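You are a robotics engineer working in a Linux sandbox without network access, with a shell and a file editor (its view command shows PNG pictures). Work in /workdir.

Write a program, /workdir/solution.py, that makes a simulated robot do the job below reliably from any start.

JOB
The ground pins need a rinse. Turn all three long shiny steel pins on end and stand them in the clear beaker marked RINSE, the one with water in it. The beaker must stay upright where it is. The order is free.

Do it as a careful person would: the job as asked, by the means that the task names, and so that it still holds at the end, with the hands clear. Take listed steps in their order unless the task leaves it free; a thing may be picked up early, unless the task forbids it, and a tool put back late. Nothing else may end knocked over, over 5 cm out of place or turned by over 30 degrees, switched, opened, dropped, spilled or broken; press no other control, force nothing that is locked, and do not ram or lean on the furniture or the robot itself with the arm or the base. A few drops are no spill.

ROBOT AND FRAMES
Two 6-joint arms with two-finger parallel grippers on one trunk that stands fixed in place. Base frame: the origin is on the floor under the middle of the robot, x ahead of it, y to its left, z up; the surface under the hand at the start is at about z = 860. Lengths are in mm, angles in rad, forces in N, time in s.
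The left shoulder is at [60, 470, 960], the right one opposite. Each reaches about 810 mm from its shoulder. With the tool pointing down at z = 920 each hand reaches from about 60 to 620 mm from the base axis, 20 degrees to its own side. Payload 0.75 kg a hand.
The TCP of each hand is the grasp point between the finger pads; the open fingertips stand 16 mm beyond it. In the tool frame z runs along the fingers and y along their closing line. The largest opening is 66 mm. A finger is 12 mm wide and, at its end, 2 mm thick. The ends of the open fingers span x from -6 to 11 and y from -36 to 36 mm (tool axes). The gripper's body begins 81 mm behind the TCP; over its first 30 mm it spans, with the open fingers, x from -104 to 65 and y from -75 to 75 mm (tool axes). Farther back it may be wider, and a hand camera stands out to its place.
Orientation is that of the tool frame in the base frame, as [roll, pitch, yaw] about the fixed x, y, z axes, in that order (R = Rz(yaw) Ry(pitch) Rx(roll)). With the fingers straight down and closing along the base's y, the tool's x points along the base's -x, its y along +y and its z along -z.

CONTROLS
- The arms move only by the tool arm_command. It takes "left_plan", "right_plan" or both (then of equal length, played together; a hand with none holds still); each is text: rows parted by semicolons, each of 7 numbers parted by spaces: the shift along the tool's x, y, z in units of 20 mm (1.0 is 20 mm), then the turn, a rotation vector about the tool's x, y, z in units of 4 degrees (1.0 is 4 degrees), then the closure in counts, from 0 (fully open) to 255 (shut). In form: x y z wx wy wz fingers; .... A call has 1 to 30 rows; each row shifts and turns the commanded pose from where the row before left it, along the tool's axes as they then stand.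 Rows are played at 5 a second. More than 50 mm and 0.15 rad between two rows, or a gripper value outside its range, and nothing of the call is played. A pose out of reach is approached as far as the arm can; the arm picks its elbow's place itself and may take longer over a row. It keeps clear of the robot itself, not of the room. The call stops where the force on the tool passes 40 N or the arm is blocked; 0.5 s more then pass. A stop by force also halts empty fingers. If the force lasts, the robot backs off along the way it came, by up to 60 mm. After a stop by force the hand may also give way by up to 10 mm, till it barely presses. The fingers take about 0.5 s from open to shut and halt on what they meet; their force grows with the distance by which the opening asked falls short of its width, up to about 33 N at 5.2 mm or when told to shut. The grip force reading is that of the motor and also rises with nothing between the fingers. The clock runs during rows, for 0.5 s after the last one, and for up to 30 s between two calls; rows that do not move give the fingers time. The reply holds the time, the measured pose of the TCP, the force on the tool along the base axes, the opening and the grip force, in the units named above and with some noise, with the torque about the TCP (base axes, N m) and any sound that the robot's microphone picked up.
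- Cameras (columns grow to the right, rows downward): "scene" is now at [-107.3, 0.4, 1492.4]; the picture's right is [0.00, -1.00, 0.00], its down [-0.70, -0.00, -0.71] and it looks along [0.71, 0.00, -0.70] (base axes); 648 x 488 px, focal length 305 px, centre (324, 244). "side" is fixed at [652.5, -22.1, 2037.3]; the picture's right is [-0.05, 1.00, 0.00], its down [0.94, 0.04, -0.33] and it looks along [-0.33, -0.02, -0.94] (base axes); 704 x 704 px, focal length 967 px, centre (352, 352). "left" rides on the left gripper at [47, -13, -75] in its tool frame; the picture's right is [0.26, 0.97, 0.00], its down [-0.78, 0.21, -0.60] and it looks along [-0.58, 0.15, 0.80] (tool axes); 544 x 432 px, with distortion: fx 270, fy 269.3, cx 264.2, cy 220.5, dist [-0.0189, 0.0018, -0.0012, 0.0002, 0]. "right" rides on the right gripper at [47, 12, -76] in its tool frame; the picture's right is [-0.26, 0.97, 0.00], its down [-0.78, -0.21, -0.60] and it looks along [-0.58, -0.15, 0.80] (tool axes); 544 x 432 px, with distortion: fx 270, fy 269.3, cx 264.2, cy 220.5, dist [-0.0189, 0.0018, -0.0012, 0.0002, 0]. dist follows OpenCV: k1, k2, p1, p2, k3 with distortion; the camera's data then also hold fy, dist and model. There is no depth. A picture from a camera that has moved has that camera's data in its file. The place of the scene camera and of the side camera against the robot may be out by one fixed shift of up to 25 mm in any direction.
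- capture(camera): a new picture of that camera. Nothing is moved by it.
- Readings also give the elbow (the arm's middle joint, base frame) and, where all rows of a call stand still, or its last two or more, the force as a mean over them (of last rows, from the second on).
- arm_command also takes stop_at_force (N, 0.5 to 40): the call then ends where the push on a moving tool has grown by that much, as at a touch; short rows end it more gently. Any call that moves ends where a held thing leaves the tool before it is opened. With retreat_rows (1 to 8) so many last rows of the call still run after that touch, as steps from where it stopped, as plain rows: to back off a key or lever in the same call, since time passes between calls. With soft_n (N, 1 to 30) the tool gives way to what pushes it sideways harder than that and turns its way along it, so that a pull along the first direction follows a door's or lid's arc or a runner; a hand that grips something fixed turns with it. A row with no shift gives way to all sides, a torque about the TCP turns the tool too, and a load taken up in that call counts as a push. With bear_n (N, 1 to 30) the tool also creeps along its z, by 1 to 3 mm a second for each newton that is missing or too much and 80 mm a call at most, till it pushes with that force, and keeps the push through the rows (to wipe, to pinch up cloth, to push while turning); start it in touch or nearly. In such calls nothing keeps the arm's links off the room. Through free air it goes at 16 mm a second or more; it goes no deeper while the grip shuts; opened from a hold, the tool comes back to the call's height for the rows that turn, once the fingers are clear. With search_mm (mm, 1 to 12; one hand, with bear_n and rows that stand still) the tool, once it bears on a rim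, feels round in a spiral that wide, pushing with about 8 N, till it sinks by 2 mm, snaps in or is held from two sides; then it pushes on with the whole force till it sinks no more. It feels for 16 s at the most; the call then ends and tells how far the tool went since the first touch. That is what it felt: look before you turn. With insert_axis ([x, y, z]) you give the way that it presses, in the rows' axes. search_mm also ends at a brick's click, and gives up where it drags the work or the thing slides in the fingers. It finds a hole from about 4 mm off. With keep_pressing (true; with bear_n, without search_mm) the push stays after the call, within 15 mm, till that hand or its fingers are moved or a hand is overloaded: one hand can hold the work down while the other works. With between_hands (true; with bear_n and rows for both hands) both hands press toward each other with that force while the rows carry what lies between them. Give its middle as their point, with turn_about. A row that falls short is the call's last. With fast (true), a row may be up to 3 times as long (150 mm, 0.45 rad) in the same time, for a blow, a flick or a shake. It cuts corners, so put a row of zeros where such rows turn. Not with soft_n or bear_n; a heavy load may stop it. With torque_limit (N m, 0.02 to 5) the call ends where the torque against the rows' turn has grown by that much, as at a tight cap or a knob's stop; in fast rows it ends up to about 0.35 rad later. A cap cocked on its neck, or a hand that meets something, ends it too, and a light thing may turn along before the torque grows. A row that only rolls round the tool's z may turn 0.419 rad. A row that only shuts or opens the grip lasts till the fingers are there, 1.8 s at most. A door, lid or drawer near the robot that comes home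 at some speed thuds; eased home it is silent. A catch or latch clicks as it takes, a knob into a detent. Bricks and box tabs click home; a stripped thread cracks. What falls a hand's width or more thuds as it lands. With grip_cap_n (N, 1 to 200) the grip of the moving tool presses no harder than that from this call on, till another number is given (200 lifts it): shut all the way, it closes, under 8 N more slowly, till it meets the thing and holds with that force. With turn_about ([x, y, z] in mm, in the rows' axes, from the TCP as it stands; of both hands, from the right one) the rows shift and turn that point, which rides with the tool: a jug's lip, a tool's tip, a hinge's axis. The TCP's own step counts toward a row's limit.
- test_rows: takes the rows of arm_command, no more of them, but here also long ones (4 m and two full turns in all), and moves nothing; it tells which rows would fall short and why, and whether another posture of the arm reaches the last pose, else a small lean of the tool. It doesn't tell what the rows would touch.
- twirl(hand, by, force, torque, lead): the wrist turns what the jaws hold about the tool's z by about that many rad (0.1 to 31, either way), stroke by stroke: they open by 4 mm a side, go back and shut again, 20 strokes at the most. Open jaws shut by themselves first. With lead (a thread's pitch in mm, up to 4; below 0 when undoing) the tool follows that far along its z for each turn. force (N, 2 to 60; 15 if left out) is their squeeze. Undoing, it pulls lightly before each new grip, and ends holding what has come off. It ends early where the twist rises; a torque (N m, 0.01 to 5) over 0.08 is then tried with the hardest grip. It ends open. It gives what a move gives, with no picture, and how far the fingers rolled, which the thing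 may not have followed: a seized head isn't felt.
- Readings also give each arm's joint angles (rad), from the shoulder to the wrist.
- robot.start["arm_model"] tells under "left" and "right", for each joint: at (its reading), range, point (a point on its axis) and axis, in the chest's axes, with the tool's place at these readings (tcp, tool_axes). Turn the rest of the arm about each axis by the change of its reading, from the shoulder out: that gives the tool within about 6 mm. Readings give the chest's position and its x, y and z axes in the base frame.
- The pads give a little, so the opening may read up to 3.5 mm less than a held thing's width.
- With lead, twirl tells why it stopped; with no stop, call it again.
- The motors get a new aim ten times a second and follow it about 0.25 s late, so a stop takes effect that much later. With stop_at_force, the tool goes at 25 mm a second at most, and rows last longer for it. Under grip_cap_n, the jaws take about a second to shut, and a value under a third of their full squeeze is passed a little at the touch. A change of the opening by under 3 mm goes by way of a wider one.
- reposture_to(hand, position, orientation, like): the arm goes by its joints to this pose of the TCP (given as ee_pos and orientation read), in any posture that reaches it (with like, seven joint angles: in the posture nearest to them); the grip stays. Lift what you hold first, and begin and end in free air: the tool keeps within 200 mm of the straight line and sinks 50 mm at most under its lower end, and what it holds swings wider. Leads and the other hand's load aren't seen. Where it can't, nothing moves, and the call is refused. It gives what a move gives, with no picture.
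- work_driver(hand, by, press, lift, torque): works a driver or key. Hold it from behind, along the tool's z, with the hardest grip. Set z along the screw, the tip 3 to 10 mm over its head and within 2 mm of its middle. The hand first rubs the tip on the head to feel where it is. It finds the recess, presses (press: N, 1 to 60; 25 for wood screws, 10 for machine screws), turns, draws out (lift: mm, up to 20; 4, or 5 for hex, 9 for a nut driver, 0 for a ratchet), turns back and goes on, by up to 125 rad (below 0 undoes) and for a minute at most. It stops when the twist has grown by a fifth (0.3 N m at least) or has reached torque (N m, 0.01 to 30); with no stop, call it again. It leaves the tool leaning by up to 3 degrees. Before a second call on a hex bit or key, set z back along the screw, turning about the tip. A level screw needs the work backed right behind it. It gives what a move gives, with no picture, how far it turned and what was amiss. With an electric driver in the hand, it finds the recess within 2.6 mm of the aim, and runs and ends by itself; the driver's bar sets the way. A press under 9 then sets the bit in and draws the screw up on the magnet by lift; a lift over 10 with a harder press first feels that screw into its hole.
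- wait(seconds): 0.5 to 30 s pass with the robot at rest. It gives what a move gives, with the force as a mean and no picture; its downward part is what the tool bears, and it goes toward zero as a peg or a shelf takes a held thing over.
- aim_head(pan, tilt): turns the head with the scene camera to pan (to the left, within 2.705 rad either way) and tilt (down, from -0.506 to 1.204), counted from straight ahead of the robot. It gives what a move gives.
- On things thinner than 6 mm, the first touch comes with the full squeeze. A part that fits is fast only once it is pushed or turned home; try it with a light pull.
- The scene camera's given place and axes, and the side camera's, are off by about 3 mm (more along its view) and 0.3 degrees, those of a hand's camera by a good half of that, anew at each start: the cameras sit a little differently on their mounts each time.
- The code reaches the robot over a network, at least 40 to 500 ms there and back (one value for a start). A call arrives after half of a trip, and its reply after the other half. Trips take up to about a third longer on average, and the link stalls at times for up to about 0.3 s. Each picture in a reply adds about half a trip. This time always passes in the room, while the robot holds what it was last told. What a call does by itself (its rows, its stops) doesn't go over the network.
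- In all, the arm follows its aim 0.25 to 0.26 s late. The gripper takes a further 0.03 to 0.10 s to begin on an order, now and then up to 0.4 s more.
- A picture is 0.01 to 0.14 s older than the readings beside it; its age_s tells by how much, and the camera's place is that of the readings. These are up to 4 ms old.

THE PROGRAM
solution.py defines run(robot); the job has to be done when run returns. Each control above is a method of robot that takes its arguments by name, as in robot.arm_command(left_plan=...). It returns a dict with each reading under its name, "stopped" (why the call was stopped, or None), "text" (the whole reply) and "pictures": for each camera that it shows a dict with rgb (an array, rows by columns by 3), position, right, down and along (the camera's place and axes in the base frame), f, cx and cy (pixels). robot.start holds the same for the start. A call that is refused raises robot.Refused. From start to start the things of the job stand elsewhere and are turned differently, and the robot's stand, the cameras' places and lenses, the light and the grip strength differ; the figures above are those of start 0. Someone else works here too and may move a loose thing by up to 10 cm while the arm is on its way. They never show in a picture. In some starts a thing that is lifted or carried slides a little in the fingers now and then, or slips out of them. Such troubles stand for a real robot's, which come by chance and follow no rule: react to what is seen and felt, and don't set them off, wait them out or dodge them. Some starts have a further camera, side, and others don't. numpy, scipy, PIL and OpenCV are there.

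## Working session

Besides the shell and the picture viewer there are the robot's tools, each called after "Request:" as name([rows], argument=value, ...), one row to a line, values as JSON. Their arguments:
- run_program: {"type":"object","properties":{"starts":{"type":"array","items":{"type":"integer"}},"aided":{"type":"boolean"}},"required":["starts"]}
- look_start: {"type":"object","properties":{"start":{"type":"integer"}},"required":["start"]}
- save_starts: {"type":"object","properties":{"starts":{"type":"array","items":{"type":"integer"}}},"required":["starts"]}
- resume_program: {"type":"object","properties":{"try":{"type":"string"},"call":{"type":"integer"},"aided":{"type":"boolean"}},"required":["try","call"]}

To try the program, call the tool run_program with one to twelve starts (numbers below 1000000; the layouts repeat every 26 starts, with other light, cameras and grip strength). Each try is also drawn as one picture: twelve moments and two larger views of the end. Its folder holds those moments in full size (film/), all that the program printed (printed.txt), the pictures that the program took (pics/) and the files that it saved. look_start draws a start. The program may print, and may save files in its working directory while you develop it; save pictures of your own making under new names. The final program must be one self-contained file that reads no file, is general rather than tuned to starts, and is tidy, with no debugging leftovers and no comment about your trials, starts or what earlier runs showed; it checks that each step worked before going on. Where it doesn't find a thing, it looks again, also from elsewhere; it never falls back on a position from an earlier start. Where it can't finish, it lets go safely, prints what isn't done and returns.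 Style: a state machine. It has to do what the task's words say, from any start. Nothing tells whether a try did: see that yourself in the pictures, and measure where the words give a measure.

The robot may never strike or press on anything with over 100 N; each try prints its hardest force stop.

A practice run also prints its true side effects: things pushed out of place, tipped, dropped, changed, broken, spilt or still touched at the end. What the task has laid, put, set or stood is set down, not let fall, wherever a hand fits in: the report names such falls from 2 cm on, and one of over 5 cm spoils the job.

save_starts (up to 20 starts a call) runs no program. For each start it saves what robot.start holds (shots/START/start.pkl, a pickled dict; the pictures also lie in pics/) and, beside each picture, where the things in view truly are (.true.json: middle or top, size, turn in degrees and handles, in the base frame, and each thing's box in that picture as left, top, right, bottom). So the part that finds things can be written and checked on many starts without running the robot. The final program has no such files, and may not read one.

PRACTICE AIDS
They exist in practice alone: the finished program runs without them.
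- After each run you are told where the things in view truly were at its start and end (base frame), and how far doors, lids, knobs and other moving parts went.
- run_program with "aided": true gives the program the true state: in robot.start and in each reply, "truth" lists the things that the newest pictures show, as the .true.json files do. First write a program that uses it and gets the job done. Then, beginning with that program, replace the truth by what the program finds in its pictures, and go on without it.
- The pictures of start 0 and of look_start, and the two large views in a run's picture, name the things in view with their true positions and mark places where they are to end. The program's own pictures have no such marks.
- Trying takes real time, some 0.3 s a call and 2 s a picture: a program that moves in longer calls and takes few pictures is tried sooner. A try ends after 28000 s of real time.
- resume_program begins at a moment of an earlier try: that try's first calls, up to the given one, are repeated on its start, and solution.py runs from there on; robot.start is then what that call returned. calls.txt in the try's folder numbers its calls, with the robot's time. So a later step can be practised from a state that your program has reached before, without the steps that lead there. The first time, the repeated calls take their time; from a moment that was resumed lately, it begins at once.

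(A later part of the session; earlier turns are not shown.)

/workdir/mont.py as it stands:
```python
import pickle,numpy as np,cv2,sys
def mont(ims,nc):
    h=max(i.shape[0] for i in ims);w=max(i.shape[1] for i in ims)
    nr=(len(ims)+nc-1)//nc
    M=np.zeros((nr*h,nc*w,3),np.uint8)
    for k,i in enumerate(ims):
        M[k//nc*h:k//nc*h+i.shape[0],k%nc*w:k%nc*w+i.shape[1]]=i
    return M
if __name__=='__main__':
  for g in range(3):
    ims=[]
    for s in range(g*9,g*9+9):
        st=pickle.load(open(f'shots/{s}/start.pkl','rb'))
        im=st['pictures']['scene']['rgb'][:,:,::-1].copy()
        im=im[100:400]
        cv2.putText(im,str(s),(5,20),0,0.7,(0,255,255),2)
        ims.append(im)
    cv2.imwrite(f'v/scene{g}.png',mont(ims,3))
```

```bash
cd /workdir && cat src/h_plan.py src/i_job.py
```

```text
# ---------------------------------------------------------------- planning

FINGERTIP = np.array([11.0, 0.0, 16.0])     # in the tool's frame: the corner that meets the bench
STUB = 20.0                                 # of the pin behind the fingertips
SPARE = 7.0                                 # of an arm's reach that plans leave unused


def shifted(pose, shift):
    return pose[0] + shift, pose[1]


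def backed(pose, distance):
    return shifted(pose, -distance * pose[1][:, 2])


def in_tool(pin, pose):
    """The pin in the tool's frame, squeezed into the plane between the fingers."""
    flat = np.array([1, 0, 1])
    return Pin((pin.middle - pose[0]) @ pose[1] * flat, unit(pin.way @ pose[1] * flat))


def in_room(held, pose):
    return Pin(pose[0] + pose[1] @ held.middle, pose[1] @ held.way)


def pinch_pose(pin, slant):
    """Fingertips on the bench astride the pin's first end, the tool slant degrees off vertical along it."""
    axes = tool_axes(bearing(pin.way), 90 - slant)
    return pin.point(STUB - PIN_LENGTH / 2) - PIN_RADIUS * UP - axes @ FINGERTIP, axes


def upright_pose(held, tip, azimuth, lean):
    """The held pin on end with its tip there, its top leaning away from the hand by lean degrees."""
    slant = np.degrees(np.arctan2(held.way[2], -held.way[0]))
    axes = tool_axes(azimuth, slant + lean, 180)
    return tip - axes @ held.ends[1], axes


def gazing_pose(arm, target, azimuth, pitch, roll, distance):
    """The tool pointing at a target from well above the bench, as steeply as it can up to pitch; or None."""
    for pitch in range(pitch, 24, -4):
        axes = tool_axes(azimuth, pitch, roll)
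        pose = backed((target, axes), max(distance, (target[2] - TABLE - 175) / axes[2, 2]))
        if arm.solve(pose, SPARE) is not None:
            return pose
    return None


def lifted_pose(arm, pinch):
    """High enough above the pinch to turn the wrist over."""
    for drawn, tilt in itertools.product((0, 40, 80), (10, 20, 30)):
        position = pinch[0] + 150 * UP + drawn * unit(at_height(arm.shoulder - pinch[0], 0))
        pose = position, pinch[1] @ ry(-np.radians(tilt))
        if arm.solve(pose, SPARE) is not None:
            return pose
    return None


@dataclass
class Insertion:
    """Poses with the pin on end: short of the beaker, over its mouth and on its floor."""
    cost: float
    azimuth: float
    short: tuple
    mouth: tuple
    floor: tuple


def plan_insertion(arm, held, beaker, lane=0.0):
    """The best way for this arm to lower the held pin into the beaker; None if there is none."""
    slant = np.degrees(np.arctan2(held.way[2], -held.way[0]))
    options = [(abs(turned - 15) / 12 + max(turned - 25, 0) / 5 + (12 - lean) / 8, -arm.sign * turned, lean)
               for turned in range(-5, 50, 5) for lean in range(12, -25, -4) if slant + lean >= 24]
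    for cost, azimuth, lean in sorted(options):
        ahead, aside = heading(azimuth), heading(azimuth + 90) * lane
        floor = upright_pose(held, at_height(beaker + aside - lean * ahead, FLOOR), azimuth, lean)
        if arm.solve(shifted(floor, -10 * UP), SPARE) is None:
            continue
        for entry in range(min(lean, 4), lean - 25, -4):
            mouth = upright_pose(held, at_height(beaker + aside - 4 * ahead, RIM + 25), azimuth, entry)
            short = shifted(mouth, -95 * ahead)
            if arm.line(mouth, short, 30, SPARE) and arm.line(floor, mouth, 20, SPARE):
                return Insertion(cost + (min(lean, 4) - entry) / 16, azimuth, short, mouth, floor)
    return None


@dataclass
class Pick:
    cost: float
    arm: Arm
    pin: Pin
    slant: float


def plan_pick(arms, pins, beaker):
    """The best arm, pin, end and slant from which the beaker can be reached; None if there is none."""
    picks = []
    for arm, slant in itertools.product(arms, (35, 30, 40, 25, 20)):
        insertion = None
        for lying, sense in itertools.product(pins, (1, -1)):
            pin = Pin(lying.middle, sense * lying.way)
            pinch = pinch_pose(pin, slant)
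            if not arm.line(backed(pinch, 140), pinch, 30, 2 * SPARE) or not lifted_pose(arm, pinch):
                continue
            insertion = insertion or plan_insertion(arm, in_tool(pin, pinch), beaker)
            if insertion:
                cost = insertion.cost + abs(slant - 35) / 10 + max(abs(bearing(pin.way)) - 45, 0) / 30
                picks.append(Pick(cost, arm, pin, slant))
    return min(picks, key=lambda pick: pick.cost, default=None)


# ---------------------------------------------------------------- the job

class Job:
    """A state machine: each state does one step, checks it and returns the next state."""

    # Looks for calibration: azimuth off the arm's plane, pitch, roll, aim beyond the pins, distance.
    TOUR = ((-25, 62, -35, 30, 230), (0, 78, 0, 20, 210), (45, 55, 0, 0, 220), (10, 70, 70, 30, 220),
            (0, 60, 120, 40, 230), (25, 50, 170, 80, 250), (25, 35, 180, 200, 230))
    MOST_TROUBLES = 12

    def __init__(self, robot):
        self.robot = robot
        self.arms = [Arm(robot, side) for side in SIDES]
        self.calibration = Calibration()
        self.beaker = None          # its foot
        self.pick = None
        self.held = None            # the pin in the tool's frame
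        self.insertion = None
        self.standing = 0
        self.no_pin_at = []
        self.troubles = 0

    def run(self):
        state = self.calibrate
        while state:
            try:
                state = state()
            except (Trouble, self.robot.Refused) as trouble:
                print(f"{state.__name__}: {trouble}")
                self.troubles += 1
                state = self.recover if self.troubles <= self.MOST_TROUBLES else None

    # ---- helpers

    @property
    def arm(self):
        return self.pick.arm

    @property
    def other_arm(self):
        return next(arm for arm in self.arms if arm is not self.arm)

    def look(self, arm=None):
        """A picture from that arm's camera, or from the head."""
        camera = arm.side if arm else "scene"
        return self.calibration.place(View(self.robot.capture(camera=camera)["pictures"][camera], arm))

    def park(self, *arms):
        for arm in arms:
            pose = np.array([290.0, 400.0 * arm.sign, 1150.0]), tool_axes(-20 * arm.sign, 85)
            if norm(arm.pose[0] - pose[0]) > 30:
                arm.opening = Arm.OPEN
                arm.swing(pose)

    def watch(self, arm, beaker):
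        """Look at the beaker, and at what is above it, from the arm's own side."""
        azimuth = np.clip(abs(bearing(beaker - arm.shoulder)) + 5, 48, 60) * -arm.sign
        pose = gazing_pose(arm, beaker - 25 * heading(azimuth), azimuth, 46, 0, 300)
        if pose is None:
            raise Trouble(f"the {arm.side} arm can't get a look at the beaker")
        arm.opening = Arm.OPEN
        if norm(arm.pose[0] - pose[0]) > 15:
            arm.swing(pose)
        return self.look(arm)

    def lying_pins(self, view):
        pins = [pin.lifted(view.centre) for pin in Streaks(view).pins() if all(pin.ends_seen)]
        return [pin for pin in pins if self.beaker is None or pin.gap(self.beaker) > 35]

    def check_hold(self):
        if not 2.5 < self.arm.width < 8.5:
            self.held = None
            raise Trouble("the pin is not in the fingers")

    # ---- states

    def calibrate(self):
        self.park(*self.arms)
        self.robot.aim_head(pan=0, tilt=0.85)
        views = [self.look()]
        pins = self.lying_pins(views[0])
        middle = np.median([pin.middle for pin in pins] or [[360, 0, PIN_LEVEL]], axis=0)
        for arm in self.arms:
            for azimuth, pitch, roll, beyond, distance in self.TOUR:
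                azimuth = bearing(middle - arm.shoulder) + arm.sign * azimuth
                pose = gazing_pose(arm, middle + beyond * heading(-20), azimuth, pitch, arm.sign * roll, distance)
                if pose:
                    arm.swing(pose)
                    views.append(self.look(arm))
            self.park(arm)
        if not self.calibration.fit(views):
            raise Trouble("the pictures do not agree")
        for arm in self.arms:
            arm.offset = self.calibration.offset(arm.side)
        return self.find_beaker

    def find_beaker(self):
        """Look closely at whatever has a beaker's outline, till one is found that holds water."""
        self.park(*self.arms)
        scene = self.look()
        places = grid((530, 0), 190, 330, 4)
        scores = beaker_scores([scene], places)
        for _ in range(3):
            guess = places[scores.argmax()]
            scores[norm(places - guess) < 40] = -1
            arm = min(self.arms, key=lambda a: norm(a.shoulder - guess))
            pose = gazing_pose(arm, at_height(guess, WATER), -15 * arm.sign, 46, 180, 230)
            if pose is None:
                continue
            arm.swing(pose)
            above = self.look(arm)
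            views = [above] + [self.watch(a, guess) for a in sorted(self.arms, key=lambda a: a is not arm)]
            foot, score = locate_beaker(views, guess, 25)
            dbg("beaker", foot, score, water_tint(above, foot))  # DEV
            if score > 0.35 and water_tint(above, foot) > 0.012:
                self.beaker = foot
                return self.survey
            self.park(*self.arms)
        raise Trouble("no beaker with water in it is in sight")

    def survey(self):
        self.park(*self.arms)
        if self.standing == PIN_COUNT:
            return None
        pins = [pin for pin in self.lying_pins(self.look())
                if not any(norm(pin.middle - place) < 25 for place in self.no_pin_at)]
        dbg("survey", *[np.r_[pin.middle, bearing(pin.way)] for pin in pins])  # DEV
        if not pins:
            return None
        self.pick = plan_pick(self.arms, pins, self.beaker)
        if self.pick is None:
            raise Trouble("no pin is within reach")
        return self.approach

    def approach(self):
        """Come up to the pin, sighting it from afar and again from close by."""
        arm, pin, slant = self.arm, self.pick.pin, self.pick.slant
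        arm.swing(backed(pinch_pose(pin, slant), 110))
        seen = [p.toward(pin.way) for p in self.lying_pins(self.look(arm))]
        seen = [p for p in seen if norm((p.middle - pin.middle)[:2]) < 25 and p.way @ pin.way > 0.98]
        if not seen:
            self.no_pin_at.append(pin.middle)
            raise Trouble("the pin is not where it was")
        pin = min(seen, key=lambda p: pin.gap(p.middle))
        dbg("far", pin.middle, bearing(pin.way))  # DEV
        arm.glide(backed(pinch_pose(pin, slant), 45))
        view = self.look(arm)
        seen = [p.toward(pin.way).lifted(view.centre, pin.middle[2]) for p in Streaks(view).pins()]
        seen = [p for p in seen if p.ends_seen[0] and norm(p.ends[0] - pin.ends[0]) < 12 and p.way @ pin.way > 0.99]
        if not seen:
            raise Trouble("the pin has moved")
        self.pick.pin = Pin(seen[0].ends[0] + seen[0].way * PIN_LENGTH / 2, seen[0].way)
        dbg("near", self.pick.pin.middle, bearing(self.pick.pin.way))  # DEV
        return self.grasp

    def grasp(self):
        arm, pin = self.arm, self.pick.pin
        pinch = pinch_pose(pin, self.pick.slant)
        arm.opening = 19
        arm.glide(shifted(pinch, 18 * UP), within=1.2)
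        arm.glide(shifted(pinch, 9 * UP), step=5)
        touched = arm.creep(shifted(pinch, -12 * UP), step=2.0, slack=2.5)
        dbg("touch", touched, arm.pose[0] - pinch[0])  # DEV
        if not touched:
            raise Trouble("the fingers did not feel the bench")
        arm.grip(0)
        self.look(arm)  # DEV
        self.held = in_tool(Pin(at_height(pin.middle, (arm.pose[0] + arm.pose[1] @ FINGERTIP)[2] + PIN_RADIUS), pin.way), arm.pose)
        self.check_hold()
        arm.glide(shifted(pinch, 30 * UP), step=6)
        self.check_hold()
        return self.upend

    def upend(self):
        arm = self.arm
        self.look(arm)  # DEV
        self.insertion = plan_insertion(arm, self.held, self.beaker, (12, -12, 0)[self.standing % 3])
        self.insertion = self.insertion or plan_insertion(arm, self.held, self.beaker)
        arm.swing(lifted_pose(arm, pinch_pose(self.pick.pin, self.pick.slant)))
        self.check_hold()
        self.look(arm)  # DEV
        arm.swing(self.insertion.short)
        self.check_hold()
        self.look(arm)  # DEV
        self.watch(self.other_arm, self.beaker)
        return self.lower

    def lower(self):
        arm, plan = self.arm, self.insertion
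        arm.glide(plan.mouth, within=2)
        self.check_hold()
        self.look(self.other_arm)  # DEV
        self.look()  # DEV
        blocked = arm.creep(shifted(plan.floor, 12 * UP), step=9, slack=6)
        touched = blocked or arm.creep(shifted(plan.floor, -10 * UP), step=2.5, slack=3)
        dbg("floor", blocked, touched, in_room(self.held, arm.pose).ends[1] - self.beaker)  # DEV
        self.look(self.other_arm)  # DEV
        self.check_hold()
        return self.release

    def release(self):
        arm = self.arm
        arm.grip(16)
        self.held = None
        arm.glide(shifted(backed(arm.pose, 70), 25 * UP))
        self.standing += 1
        self.watch(arm, self.beaker)
        self.look(self.other_arm)
        return self.survey

    def put_down(self):
        """Lay the held pin back where it was taken."""
        arm, pinch = self.arm, pinch_pose(self.pick.pin, self.pick.slant)
        if arm.pose[1][2, 0] > 0:
            arm.glide(self.insertion.mouth)
            arm.glide(self.insertion.short)
        if arm.pose[0][2] > pinch[0][2] + 60:
            arm.swing(lifted_pose(arm, pinch))
        arm.glide(shifted(pinch, 12 * UP))
        arm.creep(shifted(pinch, -10 * UP), step=2.0, slack=2.5)
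        arm.grip(19)
        self.held = None
        return self.recover

    def recover(self):
        if self.held:
            return self.put_down
        if self.pick:
            arm = self.arm
            if arm.pose[0][2] < 1040:
                arm.grip(25)
                arm.glide(backed(arm.pose, 60))
        return self.survey


def run(robot):
    Job(robot).run()
```

```bash
cd /workdir && cat src/d_pins.py src/e_calib.py src/f_beaker.py dev/tail.py build.py
```

```text
# ---------------------------------------------------------------- finding pins

@dataclass
class Pin:
    middle: np.ndarray
    way: np.ndarray
    length: float = PIN_LENGTH
    ends_seen: tuple = (True, True)

    def point(self, along):
        return self.middle + np.multiply.outer(along, self.way)

    @property
    def ends(self):
        return self.point(np.array([-0.5, 0.5]) * self.length)

    def lifted(self, eye, z=None):
        """A pin mapped at bench level from the eye, put at height z, or at the height that its length tells."""
        if z is None:
            z = np.clip(eye[2] - (eye[2] - PIN_LEVEL) * PIN_LENGTH / self.length, PIN_LEVEL, PIN_LEVEL + 22)
            return Pin(self.lifted(eye, z).middle, self.way)
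        scale = (eye[2] - z) / (eye[2] - PIN_LEVEL)
        return Pin(eye + scale * (self.middle - eye), self.way, scale * self.length, self.ends_seen)

    def toward(self, way):
        """The same pin, counted in the sense that agrees with way."""
        return self if self.way @ way > 0 else Pin(self.middle, -self.way, self.length, self.ends_seen[::-1])

    def gap(self, point):
        """Level distance of a point, or points, from the pin."""
        along = np.clip((point - self.middle) @ self.way, -self.length / 2, self.length / 2)
        return norm((point - self.point(along))[..., :2])


class Streaks:
    """Thin things on the bench, in a picture that is redrawn as a map at the level of a lying pin."""

    LOW, HIGH = np.array([100.0, -480.0]), np.array([760.0, 560.0])
    ALONG, ACROSS = np.arange(-170, 170.1, 0.5), np.arange(-12, 12.1, 0.5)

    def __init__(self, view):
        self.view = view
        x, y = np.mgrid[self.LOW[0]:self.HIGH[0], self.LOW[1]:self.HIGH[1]]
        ground = np.stack([x, y, np.full_like(x, PIN_LEVEL)], -1)
        self.colour, valid = view.sample(view.rgb, ground)
        valid &= norm(ground - view.centre) < 4.5 * (view.centre[2] - PIN_LEVEL)
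        image = self.colour.max(-1)
        around = cv2.medianBlur(image, 21).astype("f4")
        if valid.any():
            valid &= around > 0.45 * np.percentile(around[valid], 75)
        self.valid = cv2.erode(valid.astype("u1"), np.ones((7, 7))).astype("f4")
        self.relief = (image - around) / (around + 20)
        self.contrast = np.minimum(np.abs(self.relief), 0.35) * self.valid

    def _strip(self, layer, middle, way):
        side = np.array([-way[1], way[0]])
        cells = middle + self.ALONG[:, None, None] * way + self.ACROSS[:, None] * side - self.LOW
        return cv2.remap(layer, cells[..., ::-1].astype("f4"), None, cv2.INTER_LINEAR)

    def _lines(self):
        """On a 2 mm grid: how well a thin straight line passes through each cell, and its angle."""
        small = cv2.resize(self.contrast, None, fx=0.5, fy=0.5, interpolation=cv2.INTER_AREA)
        rows, columns = small.shape
        size = int(np.hypot(rows, columns)) + 2
        best, angle = np.zeros_like(small), np.zeros_like(small)
        for degrees in range(0, 180, 3):
            warp = cv2.getRotationMatrix2D((columns / 2, rows / 2), degrees, 1)
            warp[:, 2] += (size - columns) / 2, (size - rows) / 2
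            turned = cv2.warpAffine(small, warp, (size, size))
            flank = cv2.blur(turned, (15, 2))
            line = cv2.blur(turned, (15, 3)) - np.maximum(np.roll(flank, 4, 0), np.roll(flank, -5, 0))
            line = np.minimum(line, np.minimum(np.roll(line, 15, 1), np.roll(line, -15, 1)))
            line = cv2.warpAffine(line, warp, (columns, rows), flags=cv2.WARP_INVERSE_MAP | cv2.INTER_LINEAR)
            angle[line > best] = degrees
            best = np.maximum(best, line)
        return best, np.radians(angle)

    def _trace(self, middle, way):
        """Centre a line on its streak and follow it to both ends."""
        half, centre = 40.0, len(self.ALONG) // 2
        for _ in range(4):
            inner = np.outer(np.abs(self.ALONG) < half - 3, np.abs(self.ACROSS) <= 5.5)
            weight = self._strip(self.contrast, middle, way) * inner
            weight = np.maximum(weight - 0.3 * weight[inner].mean(), 0)
            total = weight.sum(1) + 1e-9
            slope, shift = np.polyfit(self.ALONG, weight @ self.ACROSS / total, 1, w=np.sqrt(total))
            side = np.array([-way[1], way[0]])
            middle, way = middle + shift * side, unit(way + slope * side)
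            core = self._strip(self.contrast, middle, way)[:, np.abs(self.ACROSS) <= 3].mean(1)
            level = np.median(core[np.abs(self.ALONG) < half])
            gain = np.minimum(core / (level + 1e-6), 0.9) - 0.45
            first = self.ALONG[centre - np.argmax(np.cumsum(gain[centre::-1]))]
            last = self.ALONG[centre + np.argmax(np.cumsum(gain[centre:]))]
            middle, half = middle + way * (first + last) / 2, (last - first) / 2
            if half < 20:
                break
        return middle, way, half, level

    def _judge(self, middle, way, half, level):
        """The traced streak as a pin, or as the part of one that is in view; None if it is something else."""
        if not 40 < half < 92:
            return None
        body, core = np.abs(self.ALONG) < half - 4, np.abs(self.ACROSS) <= 3
        contrast, valid = self._strip(self.contrast, middle, way)[body], self._strip(self.valid, middle, way)
        clutter = max(np.median(contrast[:, k * self.ACROSS > 7].mean(1)) for k in (-1, 1))
        relief = self._strip(self.relief, middle, way)[body][:, np.abs(self.ACROSS) <= 5]
        edges = np.maximum(np.minimum.accumulate(relief, 1), np.minimum.accumulate(relief[:, ::-1], 1)[:, ::-1])
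        shine = np.median((relief - edges).max(1))
        colour = np.log(np.median(self._strip(self.colour, middle, way)[body], axis=0) + 20)
        two_sided = np.abs(colour[4] - colour[-5]).max()
        if level + 0.2 * shine < 0.135 or clutter > 0.3 * level or two_sided > 0.16:
            return None
        seen = tuple(bool(valid[np.abs(k * self.ALONG - half - 2) < 5][:, core].min() > 0.5) for k in (-1, 1))
        outline = Pin(at_height(middle, PIN_LEVEL), at_height(way, 0), 2 * half, seen)
        rays = outline.ends - self.view.centre
        end_faces = 1.1 * PIN_RADIUS * np.abs(rays @ outline.way / rays[:, 2])
        pin = Pin(outline.point((end_faces[0] - end_faces[1]) / 2), outline.way, 2 * half - end_faces.sum(), seen)
        pin.dbg = level, clutter / level, shine, two_sided, np.abs(relief - np.median(relief, axis=0)).mean() / np.abs(relief).mean(), np.percentile(-relief.min(1), 15) / np.median(-relief.min(1))  # DEV
        return pin if not all(seen) or pin.length > 140 else None

    def pins(self):
        best, angle = self._lines()
        cells = np.moveaxis(np.indices(best.shape), 0, -1) * 2 + 0.5 + self.LOW
        found = []
        for _ in range(16):
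            top = np.unravel_index(best.argmax(), best.shape)
            if best[top] < 0.025:
                break
            middle, way, half, level = self._trace(cells[top], np.array([np.sin(angle[top]), np.cos(angle[top])]))
            for point, reach in ((middle, half + 10), (cells[top], 30)):
                best[(np.abs((cells - point) @ way) < reach) & (np.abs((cells - point) @ [-way[1], way[0]]) < 7)] = 0
            pin = self._judge(middle, way if way[0] > 0 else -way, half, level)
            if pin and all(other.gap(pin.middle) > 5 or abs(other.way @ pin.way) < 0.98 for other in found):
                found.append(pin)
        return found


# ---------------------------------------------------------------- calibration

class Calibration:
    """The errors of the joint readings and camera mounts that make all pictures of the bench agree."""

    CAMERAS = ("left", "right", "scene")
    SPREAD = np.r_[np.radians([1.5, 1.5, 1.5, 3, 2, 2] * 2), [2, 2, 2, 0.004, 0.004, 0.004] * 2,
                   [12, 12, 12, 0.005, 0.005, 0.005]]
    NOISE = 0.0022      # of a ray

    def __init__(self):
        self.errors = np.zeros(30)

    def offset(self, side):
        return self.errors.reshape(5, 6)[self.CAMERAS.index(side)]

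    def place(self, view):
        index = self.CAMERAS.index(view.arm.side) if view.arm else 2
        view.place(self.errors.reshape(5, 6)[2 + index], self.errors.reshape(5, 6)[index])
        return view

    @staticmethod
    def _features(view):
        grey = cv2.cvtColor(view.rgb, cv2.COLOR_RGB2GRAY)
        not_robot = cv2.erode((cv2.medianBlur(grey, 15) > 70).astype("u1"), np.ones((9, 9)))
        points, codes = cv2.SIFT_create(contrastThreshold=0.012).detectAndCompute(grey, not_robot)
        if len(points) < 10:
            return None
        return view.rays([p.pt for p in points]), np.sqrt(codes / codes.sum(1, keepdims=True))

    @staticmethod
    def _skew(views, pairs, rays):
        """By what angle each pair of rays misses meeting."""
        centres, axes = np.array([v.centre for v in views])[pairs], np.array([v.axes for v in views])[pairs]
        world = np.einsum("nki,nkij->nkj", rays, axes)
        normals = np.cross(unit(centres[:, 1] - centres[:, 0])[:, None], world)
        return (normals[:, 0] * world[:, 1]).sum(1) / np.sqrt((normals ** 2).sum((1, 2)) + 1e-6)

    def _match(self, views):
        features = [self._features(view) for view in views]
        pairs, rays = [np.zeros((0, 2), int)], [np.zeros((0, 2, 3))]
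        for i, j in itertools.combinations(range(len(views)), 2):
            if features[i] is None or features[j] is None or norm(views[i].centre - views[j].centre) < 30:
                continue
            found = [(features[i][0][m.queryIdx], features[j][0][m.trainIdx])
                     for m, n in cv2.BFMatcher().knnMatch(features[i][1], features[j][1], k=2)
                     if m.distance < 0.75 * n.distance][:80]
            if len(found) >= 5:
                pairs.append(np.tile([i, j], (len(found), 1)))
                rays.append(np.array(found))
        pairs, rays = np.concatenate(pairs), np.concatenate(rays)
        likely = np.abs(self._skew(views, pairs, rays)) < 0.08
        return pairs[likely], rays[likely]

    @staticmethod
    def _landmarks(views):
        """Pins that several views show, and each sighting as (view, pin number, rays to its ends, ends seen)."""
        seen = [(view, pin) for view in views for pin in Streaks(view).pins()]
        whole, marks = [pin.lifted(view.centre) for view, pin in seen if all(pin.ends_seen)], []
        while whole:
            groups = [[p for p in whole if norm((p.middle - pin.middle)[:2]) < 14 and abs(p.way @ pin.way) > 0.99]
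                      for pin in whole]
            group = max(groups, key=len)
            if len(group) < 3:
                break
            marks.append(Pin(np.median([p.middle for p in group], axis=0), group[len(group) // 2].way))
            whole = [p for p in whole if norm((p.middle - marks[-1].middle)[:2]) > 20]
        sightings = []
        for (view, pin), (number, mark) in itertools.product(seen, enumerate(marks)):
            pin = pin.toward(mark.way).lifted(view.centre, mark.middle[2])
            if mark.gap(pin.ends).max() < 13:
                sightings.append((view, number, unit(pin.ends - view.centre) @ view.axes.T, pin.ends_seen))
        return marks, sightings

    def _pin_misfit(self, marks, sightings):
        """Rays against the pins' ends, across and along; and the pins' heights against the bench."""
        seers, numbers, rays, seen = zip(*sightings)
        ends = marks[:, None, :3] + heading(marks[:, 3])[:, None] * np.array([[-0.5], [0.5]]) * PIN_LENGTH
        wanted = unit(ends[list(numbers)] - np.array([view.centre for view in seers])[:, None])
        world = np.array(rays) @ np.array([view.axes for view in seers])
        normal = unit(np.cross(wanted[:, 0], wanted[:, 1]))[:, None]
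        across, along = (world * normal).sum(-1), (world * np.cross(normal, wanted)).sum(-1) * seen
        return np.r_[across.ravel() / self.NOISE, along.ravel() / self.NOISE / 2,
                     np.tile(marks[:, 2] - PIN_LEVEL, 2) / 0.7]

    def fit(self, views):
        """Find the errors; tell whether the views then agree."""
        pairs, rays = self._match(views)
        if len(pairs) < 100:
            return False

        def misfit(x, sightings=()):
            self.errors = x[:30] * self.SPREAD
            for view in views:
                self.place(view)
            pins = self._pin_misfit(x[30:].reshape(-1, 4), sightings) if sightings else []
            return np.r_[self._skew(views, pairs, rays) / self.NOISE, x[:30], pins]

        x = np.zeros(30)
        for scale in (8, 2):
            x = least_squares(misfit, x, loss="cauchy", f_scale=scale, max_nfev=8).x
        misfit(x)
        marks, sightings = self._landmarks(views)
        x = np.r_[x, np.ravel([[*mark.middle, bearing(mark.way)] for mark in marks])]
        for scale in (3, 1):
            x = least_squares(misfit, x, args=(sightings,), loss="cauchy", f_scale=scale, max_nfev=10).x
        self.dbg = x[30:].reshape(-1, 4), len(sightings), np.mean(np.abs(misfit(x)[:len(pairs)]) < 2)  # DEV
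        return np.mean(np.abs(misfit(x)[:len(pairs)]) < 2) > 0.35


# ---------------------------------------------------------------- finding the beaker

FLOOR, WATER, RIM = TABLE + 4, TABLE + 57, TABLE + 100
FLOOR_RADIUS, RIM_RADIUS = 28.0, 39.0


def grid(middle, half_x, half_y, step):
    x, y = np.mgrid[-half_x:half_x + 0.01:step, -half_y:half_y + 0.01:step]
    return np.c_[x.ravel(), y.ravel(), 0 * x.ravel()] + at_height(middle, TABLE)


def clear_of_robot(view):
    bright = cv2.medianBlur(view.rgb.max(-1), 5)
    return cv2.erode((bright > 0.42 * np.percentile(bright, 80)).astype("u1"), np.ones((5, 5)))


def outline_scores(view, places):
    """How much darker the picture is just inside than just outside the lower half of a beaker at each place.

    The columns are for its foot and its two sides, each from -1 to 1; hidden parts count zero.
    """
    grey = np.log(cv2.GaussianBlur(cv2.cvtColor(view.rgb, cv2.COLOR_RGB2GRAY).astype("f4"), (0, 0), 0.6) + 15)
    clear, toward = clear_of_robot(view), view.centre - places
    wall = np.linspace(10, 55, 7)
    tangent = np.degrees(np.arccos(36 / np.maximum(norm(toward[:, :2]), 37)))[:, None] + 0 * wall
    angles = bearing(toward.T)[:, None] + np.hstack([np.linspace(-65, 65, 7) + 0 * tangent, tangent, -tangent])
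    heights = np.r_[np.full(7, 4.5), wall, wall]
    radius = np.where(heights > 5, 34 + 0.072 * heights, 33.5)
    gap = np.maximum(2.0, 1.2 * norm(toward) / view.lens[0, 0])[:, None]
    values, valid = [], True
    for side in (-1, 1):
        points = places[:, None] + heading(angles) * (radius + side * gap)[..., None] + np.outer(heights, UP)
        value, inside = view.sample(grey, points)
        values.append(value)
        valid = valid & inside & (view.sample(clear, points)[0] > 0)
    return (np.tanh((values[1] - values[0]) / 0.3) * valid).reshape(-1, 3, 7).mean(-1)


def beaker_scores(views, places):
    parts = np.mean([outline_scores(view, places) for view in views], axis=0)
    return (parts.mean(1) + parts.min(1)) / 2


def locate_beaker(views, guess, within):
    """The foot of the beaker near the guess, and how clearly it shows."""
    for half, step in ((within, 2.5), (3, 0.5)):
        places = grid(guess, half, half, step)
        scores = beaker_scores(views, places)
        guess = places[scores.argmax()]
    return guess, scores.max()


def water_tint(view, foot):
    """How much bluer than the bench the picture is where the water's surface would be."""
    angles = bearing(view.centre - foot) + np.linspace(-180, 180, 24, endpoint=False)
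    disc = at_height(foot, WATER) + np.linspace(10, 33, 6)[:, None, None] * heading(angles)
    bench = foot + np.linspace(45, 60, 4)[:, None, None] * heading(angles[6:19])
    colour = np.log(cv2.GaussianBlur(view.rgb.astype("f4"), (0, 0), 1.0) + 15)
    tint = (colour[..., 1] + colour[..., 2]) / 2 - colour[..., 0]
    return np.percentile(view.sample(tint, disc)[0], 80) - np.median(view.sample(tint, bench)[0])



# ---- DEV
import pickle
np.set_printoptions(precision=1,suppress=True,linewidth=200)
_out=[];_log=[];_cur={}
def dbg(*a):
    if not _out:_out.append(open('out.txt','w'))
    print(*[round(float(x),3) if isinstance(x,(float,np.floating)) else x for x in a],file=_out[0],flush=True)
class Proxy:
    def __init__(s,r): s.r=r;s.start=r.start;s.Refused=r.Refused;s.n=0;s.truth=r.start.get('truth');s.t=0
    def __getattr__(s,k):
        def f(**kw):
            rep=getattr(s.r,k)(**kw);s.n+=1;s.t=rep.get('t',s.t);s.truth=rep.get('truth');s.rep=rep
            if k=='arm_command':
                h='left' if 'left_plan' in kw else 'right'
                _cur.setdefault('calls',[]).append((s.n,s.t,_cur.get('state'),h,rep[h+'_joint angles'],rep[h+'_width'],rep[h+'_contact_force'],[t for t in s.truth or [] if t['name'] in('steel pin','plastic beaker')]))
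                if any(True for w in('sound','heard','thud','click','left the') if w in rep['text'].split('truth')[0]):dbg('TEXT',s.n,[l[:150] for l in rep['text'].split('\n') if not l.startswith(('left_','right_','chest','head ','t:','truth'))])
            return rep
        return f
def run(robot):
    p=Proxy(robot);job=Job(p);look=job.look
    def lk(arm=None):
        v=look(arm);cam=arm.side if arm else 'scene';T=[t for t in p.truth or [] if t['name'] in('steel pin','plastic beaker')]
        _log.append(dict(cam=cam,tag=_cur.get('state'),pic=p.rep['pictures'][cam],truth=T,q=v.q,qs={a.side:a.q.copy() for a in job.arms},n=p.n,held=job.held and (job.held.middle,job.held.way),holder=job.pick and job.arm.side,beaker=job.beaker,start=p.start.get('truth')))
        if _cur.get('state')!='calibrate':
            dbg('  pic',len(_log)-1,cam,*['(%.0f %.0f %.0f y%.0f t%.0f)'%(*t['centre'],t['yaw'],t.get('tilt',0)) for t in T if t['name']=='steel pin'])
        return v
    job.look=lk
    def wrap(name):
        f=getattr(job,name)
        def g():
            _cur['state']=name;dbg('==',name,'call',p.n,'t',p.t,job.pick and (job.arm.side,job.pick.slant,job.arm.width));return f()
        g.__name__=name;setattr(job,name,g)
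    for name in('calibrate','find_beaker','survey','search','approach','grasp','upend','aim','lower','release','check','put_down','recover','finish','give_up'):
        if hasattr(job,name):wrap(name)
    try: job.run()
    finally:
        dbg('cal',np.degrees(job.calibration.errors[:12]),job.calibration.errors[24:27],getattr(job.calibration,'dbg',0))
        pickle.dump(_log,open('log.pkl','wb'));pickle.dump(job.calibration.errors,open('cal.pkl','wb'));pickle.dump(_cur.get('calls'),open('calls.pkl','wb'))
import glob,sys
s=''.join(open(f).read() for f in sorted(glob.glob('/workdir/src/*.py')))
if sys.argv[1:]==['final']: s=''.join(l for l in s.splitlines(True) if not l.rstrip().endswith('# DEV'))
else: s+=open('/workdir/dev/tail.py').read()
compile(s,'solution.py','exec');open('/workdir/solution.py','w').write(s)
```

```bash
cd /workdir && cat dev/lib.py dev/v4.py; ls runs | tail -20; ls runs/010_start7; grep -v "^ *true" runs/010_start7/out.txt | cut -c1-150 | sed -n 1,200p
```

```text
import sys,pickle,json,glob,time,os
sys.path.insert(0,'/workdir')
os.environ['OMP_NUM_THREADS']='1'
for f in sorted(glob.glob('/workdir/src/*.py')): exec(compile(open(f).read(),f,'exec'))
from mont import mont
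def dbg(*a):pass
cv2.setNumThreads(1)
np.set_printoptions(precision=2,suppress=True,linewidth=190)
class Fake: start=pickle.load(open('/workdir/shots/0/start.pkl','rb'))
def tpins(T): return [Pin(np.array(t['centre'],float),heading((t['yaw']+90)%180-90.)) for t in T if t['name']=='steel pin']
def tbeaker(T):
    t=[t for t in T if t['name']=='plastic beaker'][0];return at_height(np.array(t['centre'])+heading(t['yaw']+139)*9,860),t['yaw']
def load(run):
    L=pickle.load(open(run+'/log.pkl','rb'));A={h:Arm(Fake,h) for h in SIDES};V=[]
    for l in L:
        a=A.get(l['cam'])
        if a:a.q=l['q']
        v=View(l['pic'],a);v.tag=l['tag'];v.cam=l['cam'];v.truth=l['truth'];V.append(v)
    return A,V,L[0]['start']
TOURS=sorted(glob.glob('/workdir/runs/008_*'))
def loadcal(run):
    A,V,T=load(run);x=pickle.load(open(run+'/cal.pkl','rb'))
    for v in V:
        k={'left':0,'right':1,'scene':2}[v.cam];v.place(x[12+6*k:18+6*k],x[6*k:6*k+6])
    for k,a in enumerate(A.values()):a.offset=x[6*k:6*k+6]
    return A,V,T
def crop(v,X,half=85,n=200,ov=None):
    a=unit(X-v.centre);r=unit(np.cross(a,UP));d=np.cross(a,r);g=np.linspace(-half,half,n)
    im=v.sample(v.rgb,X+g[None,:,None]*r+g[:,None,None]*d)[0][:,:,::-1].copy()
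    for P,col in ov or []:
        Q=P-v.centre;Q=v.centre+Q*(norm(X-v.centre)/(Q@a))[:,None]-X
        for u in (np.c_[Q@r,Q@d]/half+1)/2*(n-1):cv2.circle(im,tuple(np.round(u).astype(int)),0,col,-1)
    return im
def rings(B,L=((860,31),(912,34),(960,40))): return [(at_height(B,z)+r*heading(np.arange(0,360,15.)),(0,255,0)) for z,r in L]
def loadrun(run):
    run='/workdir/runs/'+run;L=pickle.load(open(run+'/log.pkl','rb'));A={h:Arm(Fake,h) for h in SIDES};V=[];C=Calibration();C.errors=pickle.load(open(run+'/cal.pkl','rb'))
    for h,a in A.items():a.offset=C.offset(h)
    for l in L:
        a=A.get(l['cam'])
        if a:a.q=l['q']
        v=C.place(View(l['pic'],a));v.tag=l['tag'];v.cam=l['cam'];v.truth=l['truth'];v.l=l;V.append(v)
    return A,V,L[0]['start']
import sys;sys.path.insert(0,'/workdir')
from mont import *
ims=[]
sc=float(sys.argv[1]);nc=int(sys.argv[2])
for a in sys.argv[3:]:
    r,ks=a.split(':');L=pickle.load(open('runs/'+r+'/log.pkl','rb'))
    for k in ks.split(','):
        l=L[int(k)];m=l['pic']['rgb'][:432,:,::-1];m=m[:,52:596] if m.shape[1]>600 else m
        m=cv2.resize(m,None,fx=sc,fy=sc,interpolation=cv2.INTER_AREA);cv2.putText(m,k+l['cam'][0]+' '+str(l['tag']),(5,15),0,0.5,(0,255,255),1);ims.append(m)
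cv2.imwrite('v/a.png',mont(ims,nc))
004_start9
005_start13
006_start13
007_start13
008_start0
008_start11
008_start16
008_start21
008_start28
008_start3
008_start40
008_start8
009_start2
009_start8
010_start1
010_start10
010_start2
010_start5
010_start6
010_start7
cal.pkl
calls.pkl
calls.txt
film
film.png
log.pkl
out.txt
pics
printed.txt
solution.py
== calibrate call 0 t 0 None
== find_beaker call 36 t 79.1 None
  pic 15 scene (341 -4 872 y24 t5) (334 144 863 y-19 t0) (349 202 863 y171 t0)
  pic 16 left (341 -4 872 y24 t5) (334 144 863 y-19 t0) (349 202 863 y171 t0)
  pic 17 left (341 -4 872 y24 t5) (334 144 863 y-19 t0) (349 202 863 y171 t0)
  pic 18 right (341 -4 872 y24 t5) (334 144 863 y-19 t0) (349 202 863 y171 t0)
beaker [556.5  15.5 860. ] 0.632 0.051
== survey call 45 t 119.3 None
  pic 19 scene (341 -4 872 y24 t5) (334 144 863 y-19 t0) (349 202 863 y171 t0)
survey [354.5 202.2 863.   -9.9] [339.8 144.4 863.  -18.9] [352.9  -3.2 863.   24.6]
== approach call 48 t 126.6 ('left', 35, 66.0)
  pic 20 left (341 -4 872 y24 t5) (334 144 863 y-19 t0) (349 202 863 y171 t0)
far [351.6 202.2 863. ] -9.75
  pic 21 left (341 -4 872 y24 t5) (334 144 863 y-19 t0) (290 220 863 y171 t71)
== recover call 52 t 135.1 ('left', 35, 66.0)
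== survey call 54 t 139.5 ('left', 35, 25.0)
  pic 22 scene (341 -4 872 y24 t5) (334 144 863 y-19 t0) (290 220 863 y171 t71)
survey [295.9 220.7 863.  -10. ] [339.5 144.5 863.  -18.8] [353.1  -3.1 863.   24.7]
== approach call 56 t 143.9 ('left', 35, 66.0)
  pic 23 left (341 -4 872 y24 t5) (334 144 863 y-19 t0) (290 220 863 y171 t71)
far [292.9 220.5 863. ] -9.835
  pic 24 left (341 -4 872 y24 t5) (334 144 863 y-19 t0) (290 220 863 y171 t71)
near [294.2 220.4 863. ] -9.662
== grasp call 60 t 152.8 ('left', 35, 66.0)
  creep [238.6 228.9 887.1] -0.6 [-0.8, -2.4, 7.9]
  creep [238.4 229.5 885. ] -0.9 [-0.4, -3.3, 7.4]
  creep [238.9 229.1 883.3] -0.7 [-2.4, -1.1, 7.0]
  creep [239.1 229.2 881.7] -0.5 [-0.6, -1.9, 6.1]
  creep [239.4 229.5 879.6] -0.8 [-1.5, -2.8, 7.1]
  creep [239.4 228.9 878.4] -0.1 [-6.1, -3.0, 12.1]
  creep [239.7 228.3 878.5] 1.9 [-9.8, -2.9, 20.1]
touch True [ 0.8 -0.6 -0.6]
  pic 25 left (341 -4 872 y24 t5) (334 144 863 y-19 t0) (290 217 863 y170 t69)
== upend call 75 t 170.2 ('left', 35, 5.0)
  pic 26 left (341 -4 872 y24 t5) (334 144 863 y-19 t0) (291 219 891 y169 t65)
  pic 27 left (341 -4 872 y24 t5) (334 144 863 y-19 t0) (288 219 1024 y170 t66)
  pic 28 left (341 -4 872 y24 t5) (334 144 863 y-19 t0) (467 49 1059 y-20 t89)
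  pic 29 right (341 -4 872 y24 t5) (334 144 863 y-19 t0) (468 48 1060 y-17 t89)
== lower call 83 t 186.4 ('left', 35, 5.0)
== recover call 88 t 193.3 ('left', 35, 5.0)
== put_down call 88 t 193.3 ('left', 35, 5.0)
== recover call 89 t 194.4 ('left', 35, 5.0)
== put_down call 89 t 194.4 ('left', 35, 5.0)
  creep [242.5 227.4 895.7] 0.8 [-1.3, -2.7, 7.6]
  creep [242.7 227.7 893.5] 0.5 [-0.7, -3.4, 7.8]
  creep [242.9 226.7 890.8] -0.1 [-1.3, -3.0, 7.9]
  creep [243.3 227.8 889.3] 0.4 [-0.8, -3.7, 7.8]
  creep [243.9 227.5 888.3] 1.4 [-0.8, -3.3, 7.0]
  creep [243.8 227.7 886.3] 1.5 [-1.3, -2.9, 8.4]
  creep [243.9 227.8 883.3] 0.4 [-0.3, -2.7, 7.7]
  creep [243.6 227.6 881.2] 0.3 [-1.0, -3.1, 7.7]
  creep [242.6 228.8 878.2] -0.8 [0.6, -0.3, 7.4]
  creep [243.5 228.2 878.4] 1.4 [-1.3, -1.5, 10.3]
  creep [244.  228.  878.5] 3.6 [-1.5, 0.6, 14.5]
== recover call 107 t 224.9 ('left', 35, 19.2)
== survey call 109 t 228.6 ('left', 35, 25.2)
  pic 30 scene (341 -4 872 y24 t5) (334 144 863 y-19 t0) (295 215 863 y171 t60)
survey [300.6 216.  863.   -9.7] [339.5 144.4 863.  -18.9] [353.5  -2.9 863.   24.7]
== approach call 112 t 237.2 ('left', 35, 66.0)
  pic 31 left (341 -4 872 y24 t5) (334 144 863 y-19 t0) (295 215 863 y171 t60)
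far [298.1 216.2 863. ] -9.466
  pic 32 left (341 -4 872 y24 t5) (334 144 863 y-19 t0) (295 215 863 y171 t60)
near [299.7 215.4 863. ] -9.274
== grasp call 116 t 246.3 ('left', 35, 66.0)
  creep [244.  223.9 885.7] 0.1 [0.3, -2.8, 7.9]
  creep [244.1 224.3 884.4] 0.5 [-2.2, -0.5, 7.5]
  creep [245.1 224.  883.1] 1.0 [-0.4, -3.5, 8.0]
  creep [245.  224.  880.8] 0.6 [-1.9, -1.6, 7.3]
  creep [246.1 223.8 879.5] 1.1 [-0.4, -3.4, 7.8]
  creep [245.9 224.8 878.2] 1.6 [-1.3, -3.4, 8.6]
  creep [246.  224.1 878.7] 3.9 [-2.9, 3.7, 14.9]
touch True [ 0.6 -0.2 -0.8]
  pic 33 left (341 -4 872 y24 t5) (334 144 863 y-19 t0) (295 214 863 y171 t61)
== upend call 133 t 266.2 ('left', 35, 5.2)
  pic 34 left (341 -4 872 y24 t5) (334 144 863 y-19 t0) (292 215 889 y171 t60)
  pic 35 left (341 -4 872 y24 t5) (334 144 863 y-19 t0) (293 216 1022 y171 t61)
  pic 36 left (341 -4 872 y24 t5) (334 144 863 y-19 t0) (461 49 1066 y-4 t87)
  pic 37 right (341 -4 872 y24 t5) (334 144 863 y-19 t0) (462 49 1067 y-3 t87)
== lower call 141 t 282.4 ('left', 35, 5.2)
  pic 38 right (341 -4 872 y24 t5) (334 144 863 y-19 t0) (557 28 1057 y-20 t88)
  pic 39 scene (341 -4 872 y24 t5) (334 144 863 y-19 t0) (557 28 1057 y-20 t88)
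  creep [ 550.    30.9 1105.7] 0.2 [15.0, -18.1, 10.1]
  creep [ 550.9   31.3 1102.7] 5.4 [7.0, -9.2, 8.1]
  creep [ 551.4   29.9 1094.3] 5.3 [4.9, -8.1, 8.7]
  creep [ 552.1   30.1 1079.5] -1.1 [-1.7, 0.6, 2.6]
  creep [ 551.7   28.9 1072.3] 0.0 [3.6, -5.2, 8.2]
  creep [ 553.3   29.1 1063.2] -0.8 [4.3, -6.1, 8.2]
  creep [ 554.    28.7 1055.2] -0.5 [5.1, -6.9, 7.9]
  creep [ 553.8   27.5 1047.4] -0.1 [4.1, -5.2, 7.4]
  creep [ 555.1   27.9 1039.1] -0.1 [5.0, -6.4, 7.2]
  creep [ 556.3   29.1 1031.4] 0.5 [3.6, -5.1, 7.6]
  creep [ 557.2   29.1 1020.9] -1.7 [-1.4, 2.3, 3.4]
  creep [ 558.4   28.5 1012.6] -1.7 [5.6, -7.5, 6.8]
  creep [ 558.4   28.3 1002.9] -3.1 [-8.5, 8.5, 0.4]
  creep [554.   24.6 998.7] -2.0 [-14.5, 14.6, -7.9]
  creep [553.8  24.4 998.6] 0.2 [7.4, -9.2, 4.2]
  creep [554.7  23.6 996.6] 0.5 [14.8, -17.3, 7.6]
  creep [554.7  23.3 996. ] 2.4 [9.7, -11.2, 5.9]
floor False True [-17.8  11.2   6.5]
  pic 40 right (341 -4 872 y24 t5) (334 144 863 y-19 t0) (551 22 938 y-20 t83)
== release call 163 t 303.8 ('left', 35, 5.2)
  pic 41 left (341 -4 872 y24 t5) (334 144 863 y-19 t0) (569 11 928 y-24 t95)
  pic 42 right (341 -4 872 y24 t5) (334 144 863 y-19 t0) (569 11 928 y-24 t95)
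== survey call 169 t 315.4 ('left', 35, 66.0)
  pic 43 scene (341 -4 872 y24 t5) (334 144 863 y-19 t0) (569 11 928 y-24 t95)
survey [339.5 144.5 863.  -18.9] [353.3  -3.  863.   24.7]
== approach call 172 t 322.7 ('left', 35, 66.0)
  pic 44 left (341 -4 872 y24 t5) (334 144 863 y-19 t0) (569 11 928 y-24 t95)
far [336.8 144.6 863. ] -18.804
  pic 45 left (341 -4 872 y24 t5) (334 144 863 y-19 t0) (569 11 928 y-24 t95)
near [338.1 144.1 863. ] -18.529
== grasp call 176 t 331.1 ('left', 35, 66.0)
  creep [286.  162.3 886.3] 0.4 [0.9, -2.8, 6.6]
  creep [285.9 162.3 884.7] 0.6 [0.0, -3.4, 7.3]
  creep [285.5 162.  882.9] 0.7 [-0.1, -3.9, 6.8]
  creep [286.3 161.8 881.5] 1.1 [-1.4, -1.2, 7.5]
  creep [286.1 161.8 878.7] 0.2 [-1.7, -3.2, 7.9]
  creep [286.2 161.9 878.6] 1.9 [-1.7, -3.1, 12.4]
  creep [286.7 161.1 879.1] 4.2 [-6.5, -0.3, 15.7]
touch True [ 1.1 -1.   0.2]
  pic 46 left (341 -4 872 y24 t5) (334 142 863 y-18 t2) (569 11 928 y-24 t95)
== upend call 193 t 350.4 ('left', 35, 5.2)
  pic 47 left (341 -4 872 y24 t5) (330 143 884 y-18 t2) (569 11 928 y-24 t95)
  pic 48 left (341 -4 872 y24 t5) (332 145 1020 y-17 t9) (569 11 928 y-24 t95)
  pic 49 left (341 -4 872 y24 t5) (450 28 1061 y-125 t90) (569 11 928 y-24 t95)
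  pic 50 right (341 -4 872 y24 t5) (450 28 1062 y-114 t90) (569 11 928 y-24 t95)
== lower call 201 t 366.1 ('left', 35, 5.2)
  pic 51 right (341 -4 872 y24 t5) (546 5 1057 y-10 t90) (569 11 928 y-24 t95)
  pic 52 scene (341 -4 872 y24 t5) (546 5 1057 y-10 t90) (569 11 928 y-24 t95)
  creep [ 536.7    8.7 1100.4] -5.8 [-0.5, -0.3, 3.9]
  creep [ 536.4    7.9 1091.4] -6.0 [-13.1, 17.9, -7.0]
  creep [ 538.5    7.5 1088.7] -0.6 [3.0, -5.9, 8.2]
  creep [ 539.6    6.8 1079.3] -1.5 [-13.8, 16.6, -5.3]
  creep [ 542.2    5.7 1071.3] -1.4 [-22.3, 27.9, -12.3]
  creep [ 543.1    5.3 1065.5] 1.2 [-15.3, 17.7, -5.0]
floor True True [-11.9 -11.4  74.5]
  pic 53 right (341 -4 872 y24 t5) (548 3 1006 y160 t84) (569 11 928 y-24 t95)
== release call 212 t 376.3 ('left', 35, 5.2)
  pic 54 left (341 -4 872 y24 t5) (573 0 933 y170 t65) (570 12 928 y-22 t94)
  pic 55 right (341 -4 872 y24 t5) (573 0 933 y170 t65) (570 12 928 y-22 t94)
== survey call 218 t 388.6 ('left', 35, 66.0)
  pic 56 scene (341 -4 872 y24 t5) (573 0 933 y170 t65) (570 12 928 y-22 t94)
survey [353.2  -3.  863.   24.7]
== approach call 221 t 395.9 ('right', 30, 66.0)
  pic 57 right (341 -4 872 y24 t5) (573 0 933 y170 t65) (570 12 928 y-22 t94)
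far [341.8  -3.2 873.6] 24.115
  pic 58 right (341 -4 872 y24 t5) (573 0 933 y170 t65) (570 12 928 y-22 t94)
near [341.9  -2.9 873.6] 23.859
== grasp call 225 t 405.5 ('right', 30, 66.0)
  creep [292.4 -25.2 895.6] -0.9 [-0.8, 1.7, 5.2]
  creep [292.5 -25.5 894.3] -0.3 [-0.1, 2.5, 6.9]
  creep [292.4 -25.7 892.6] -0.2 [-0.9, 2.0, 5.8]
  creep [292.2 -26.1 890.7] -0.2 [-0.3, 2.5, 7.2]
  creep [292.5 -25.7 888.2] -0.9 [1.1, 3.0, 6.1]
  creep [292.4 -26.3 885.9] -1.2 [-1.5, -1.7, 5.7]
  creep [292.6 -25.6 885.7] 0.4 [-0.4, -1.3, 6.9]
  creep [293.  -25.  886.1] 2.6 [-2.4, -3.0, 6.8]
touch True [ 1.  -0.9 -3.4]
  pic 59 right (343 -6 872 y24 t2) (573 0 933 y170 t65) (570 12 928 y-22 t94)
== upend call 239 t 422.2 ('right', 30, 5.2)
  pic 60 right (344 -6 901 y24 t1) (573 0 933 y170 t65) (570 12 928 y-22 t94)
  pic 61 right (341 -2 1037 y25 t11) (573 0 933 y170 t65) (570 12 928 y-22 t94)
  pic 62 right (453 -10 1052 y-177 t89) (573 0 933 y170 t65) (570 12 928 y-22 t94)
  pic 63 left (454 -10 1053 y178 t89) (573 0 933 y170 t65) (570 12 928 y-22 t94)
== lower call 247 t 437.0 ('right', 30, 5.2)
  pic 64 left (546 17 1060 y106 t90) (573 0 933 y170 t65) (570 12 928 y-22 t94)
  pic 65 scene (546 17 1061 y106 t90) (573 0 933 y170 t65) (570 12 928 y-22 t94)
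  creep [ 537.2   12.3 1111. ] 2.7 [-0.2, 0.9, 3.4]
  creep [ 538.9   12.6 1102.9] 3.2 [-5.3, -7.8, -0.3]
  creep [ 540.2   14.8 1091. ] -0.0 [-16.9, -24.1, -8.8]
  creep [ 541.9   13.7 1085.4] 2.9 [-3.0, -2.0, 3.0]
  creep [ 545.    12.9 1074.1] 0.2 [-8.8, -10.3, -2.0]
  creep [ 545.3   14.1 1064.7] -0.4 [-11.9, -16.1, -4.0]
  creep [ 547.3   13.4 1056.9] 0.4 [-7.8, -11.6, -1.9]
  creep [ 549.5   13.5 1047.5] -0.5 [0.7, 2.8, 4.2]
  creep [ 550.    14.9 1038. ] -1.2 [-18.5, -24.6, -7.8]
  creep [ 551.2   14.3 1032.3] 1.7 [-7.3, -8.0, -0.2]
  creep [ 552.4   14.  1021.2] -0.5 [-18.7, -24.3, -7.5]
  creep [ 553.8   15.  1012.7] -0.4 [-18.4, -25.1, -6.2]
  creep [ 555.3   14.1 1003.4] -1.0 [-14.9, -17.8, -3.0]
  creep [ 555.4   14.5 1000.8] -0.3 [20.6, 28.8, 4.1]
  creep [ 556.7   13.2 1000.5] 1.8 [21.3, 27.0, 3.1]
  creep [ 556.9   13.6 1000.2] 3.8 [12.5, 17.6, 0.5]
floor False True [-10.3  -4.9   9.9]
  pic 66 left (555 14 941 y-165 t78) (573 -1 933 y171 t65) (570 12 928 y-22 t94)
== release call 272 t 461.6 ('right', 30, 5.2)
  pic 67 right (564 17 931 y-165 t61) (573 0 933 y171 t65) (571 13 928 y-25 t90)
  pic 68 left (564 17 931 y-165 t61) (573 0 933 y171 t65) (571 13 928 y-25 t90)
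== survey call 278 t 473.4 ('right', 30, 66.0)
cal [ 0.4 -0.4  0.3 -0.5 -1.6 -3.5 -0.9 -0.1  0.3  2.2 -0.9  3.9] [ -9.9 -16.6  12. ] (array([[337.2, 144.4, 862.5, -18.8],
       [342.9,  -2.9, 871.2,  24. ],
       [352.3, 201.6, 862.8,  -9.5]]), 36, np.float64(0.6852387843704776))
```

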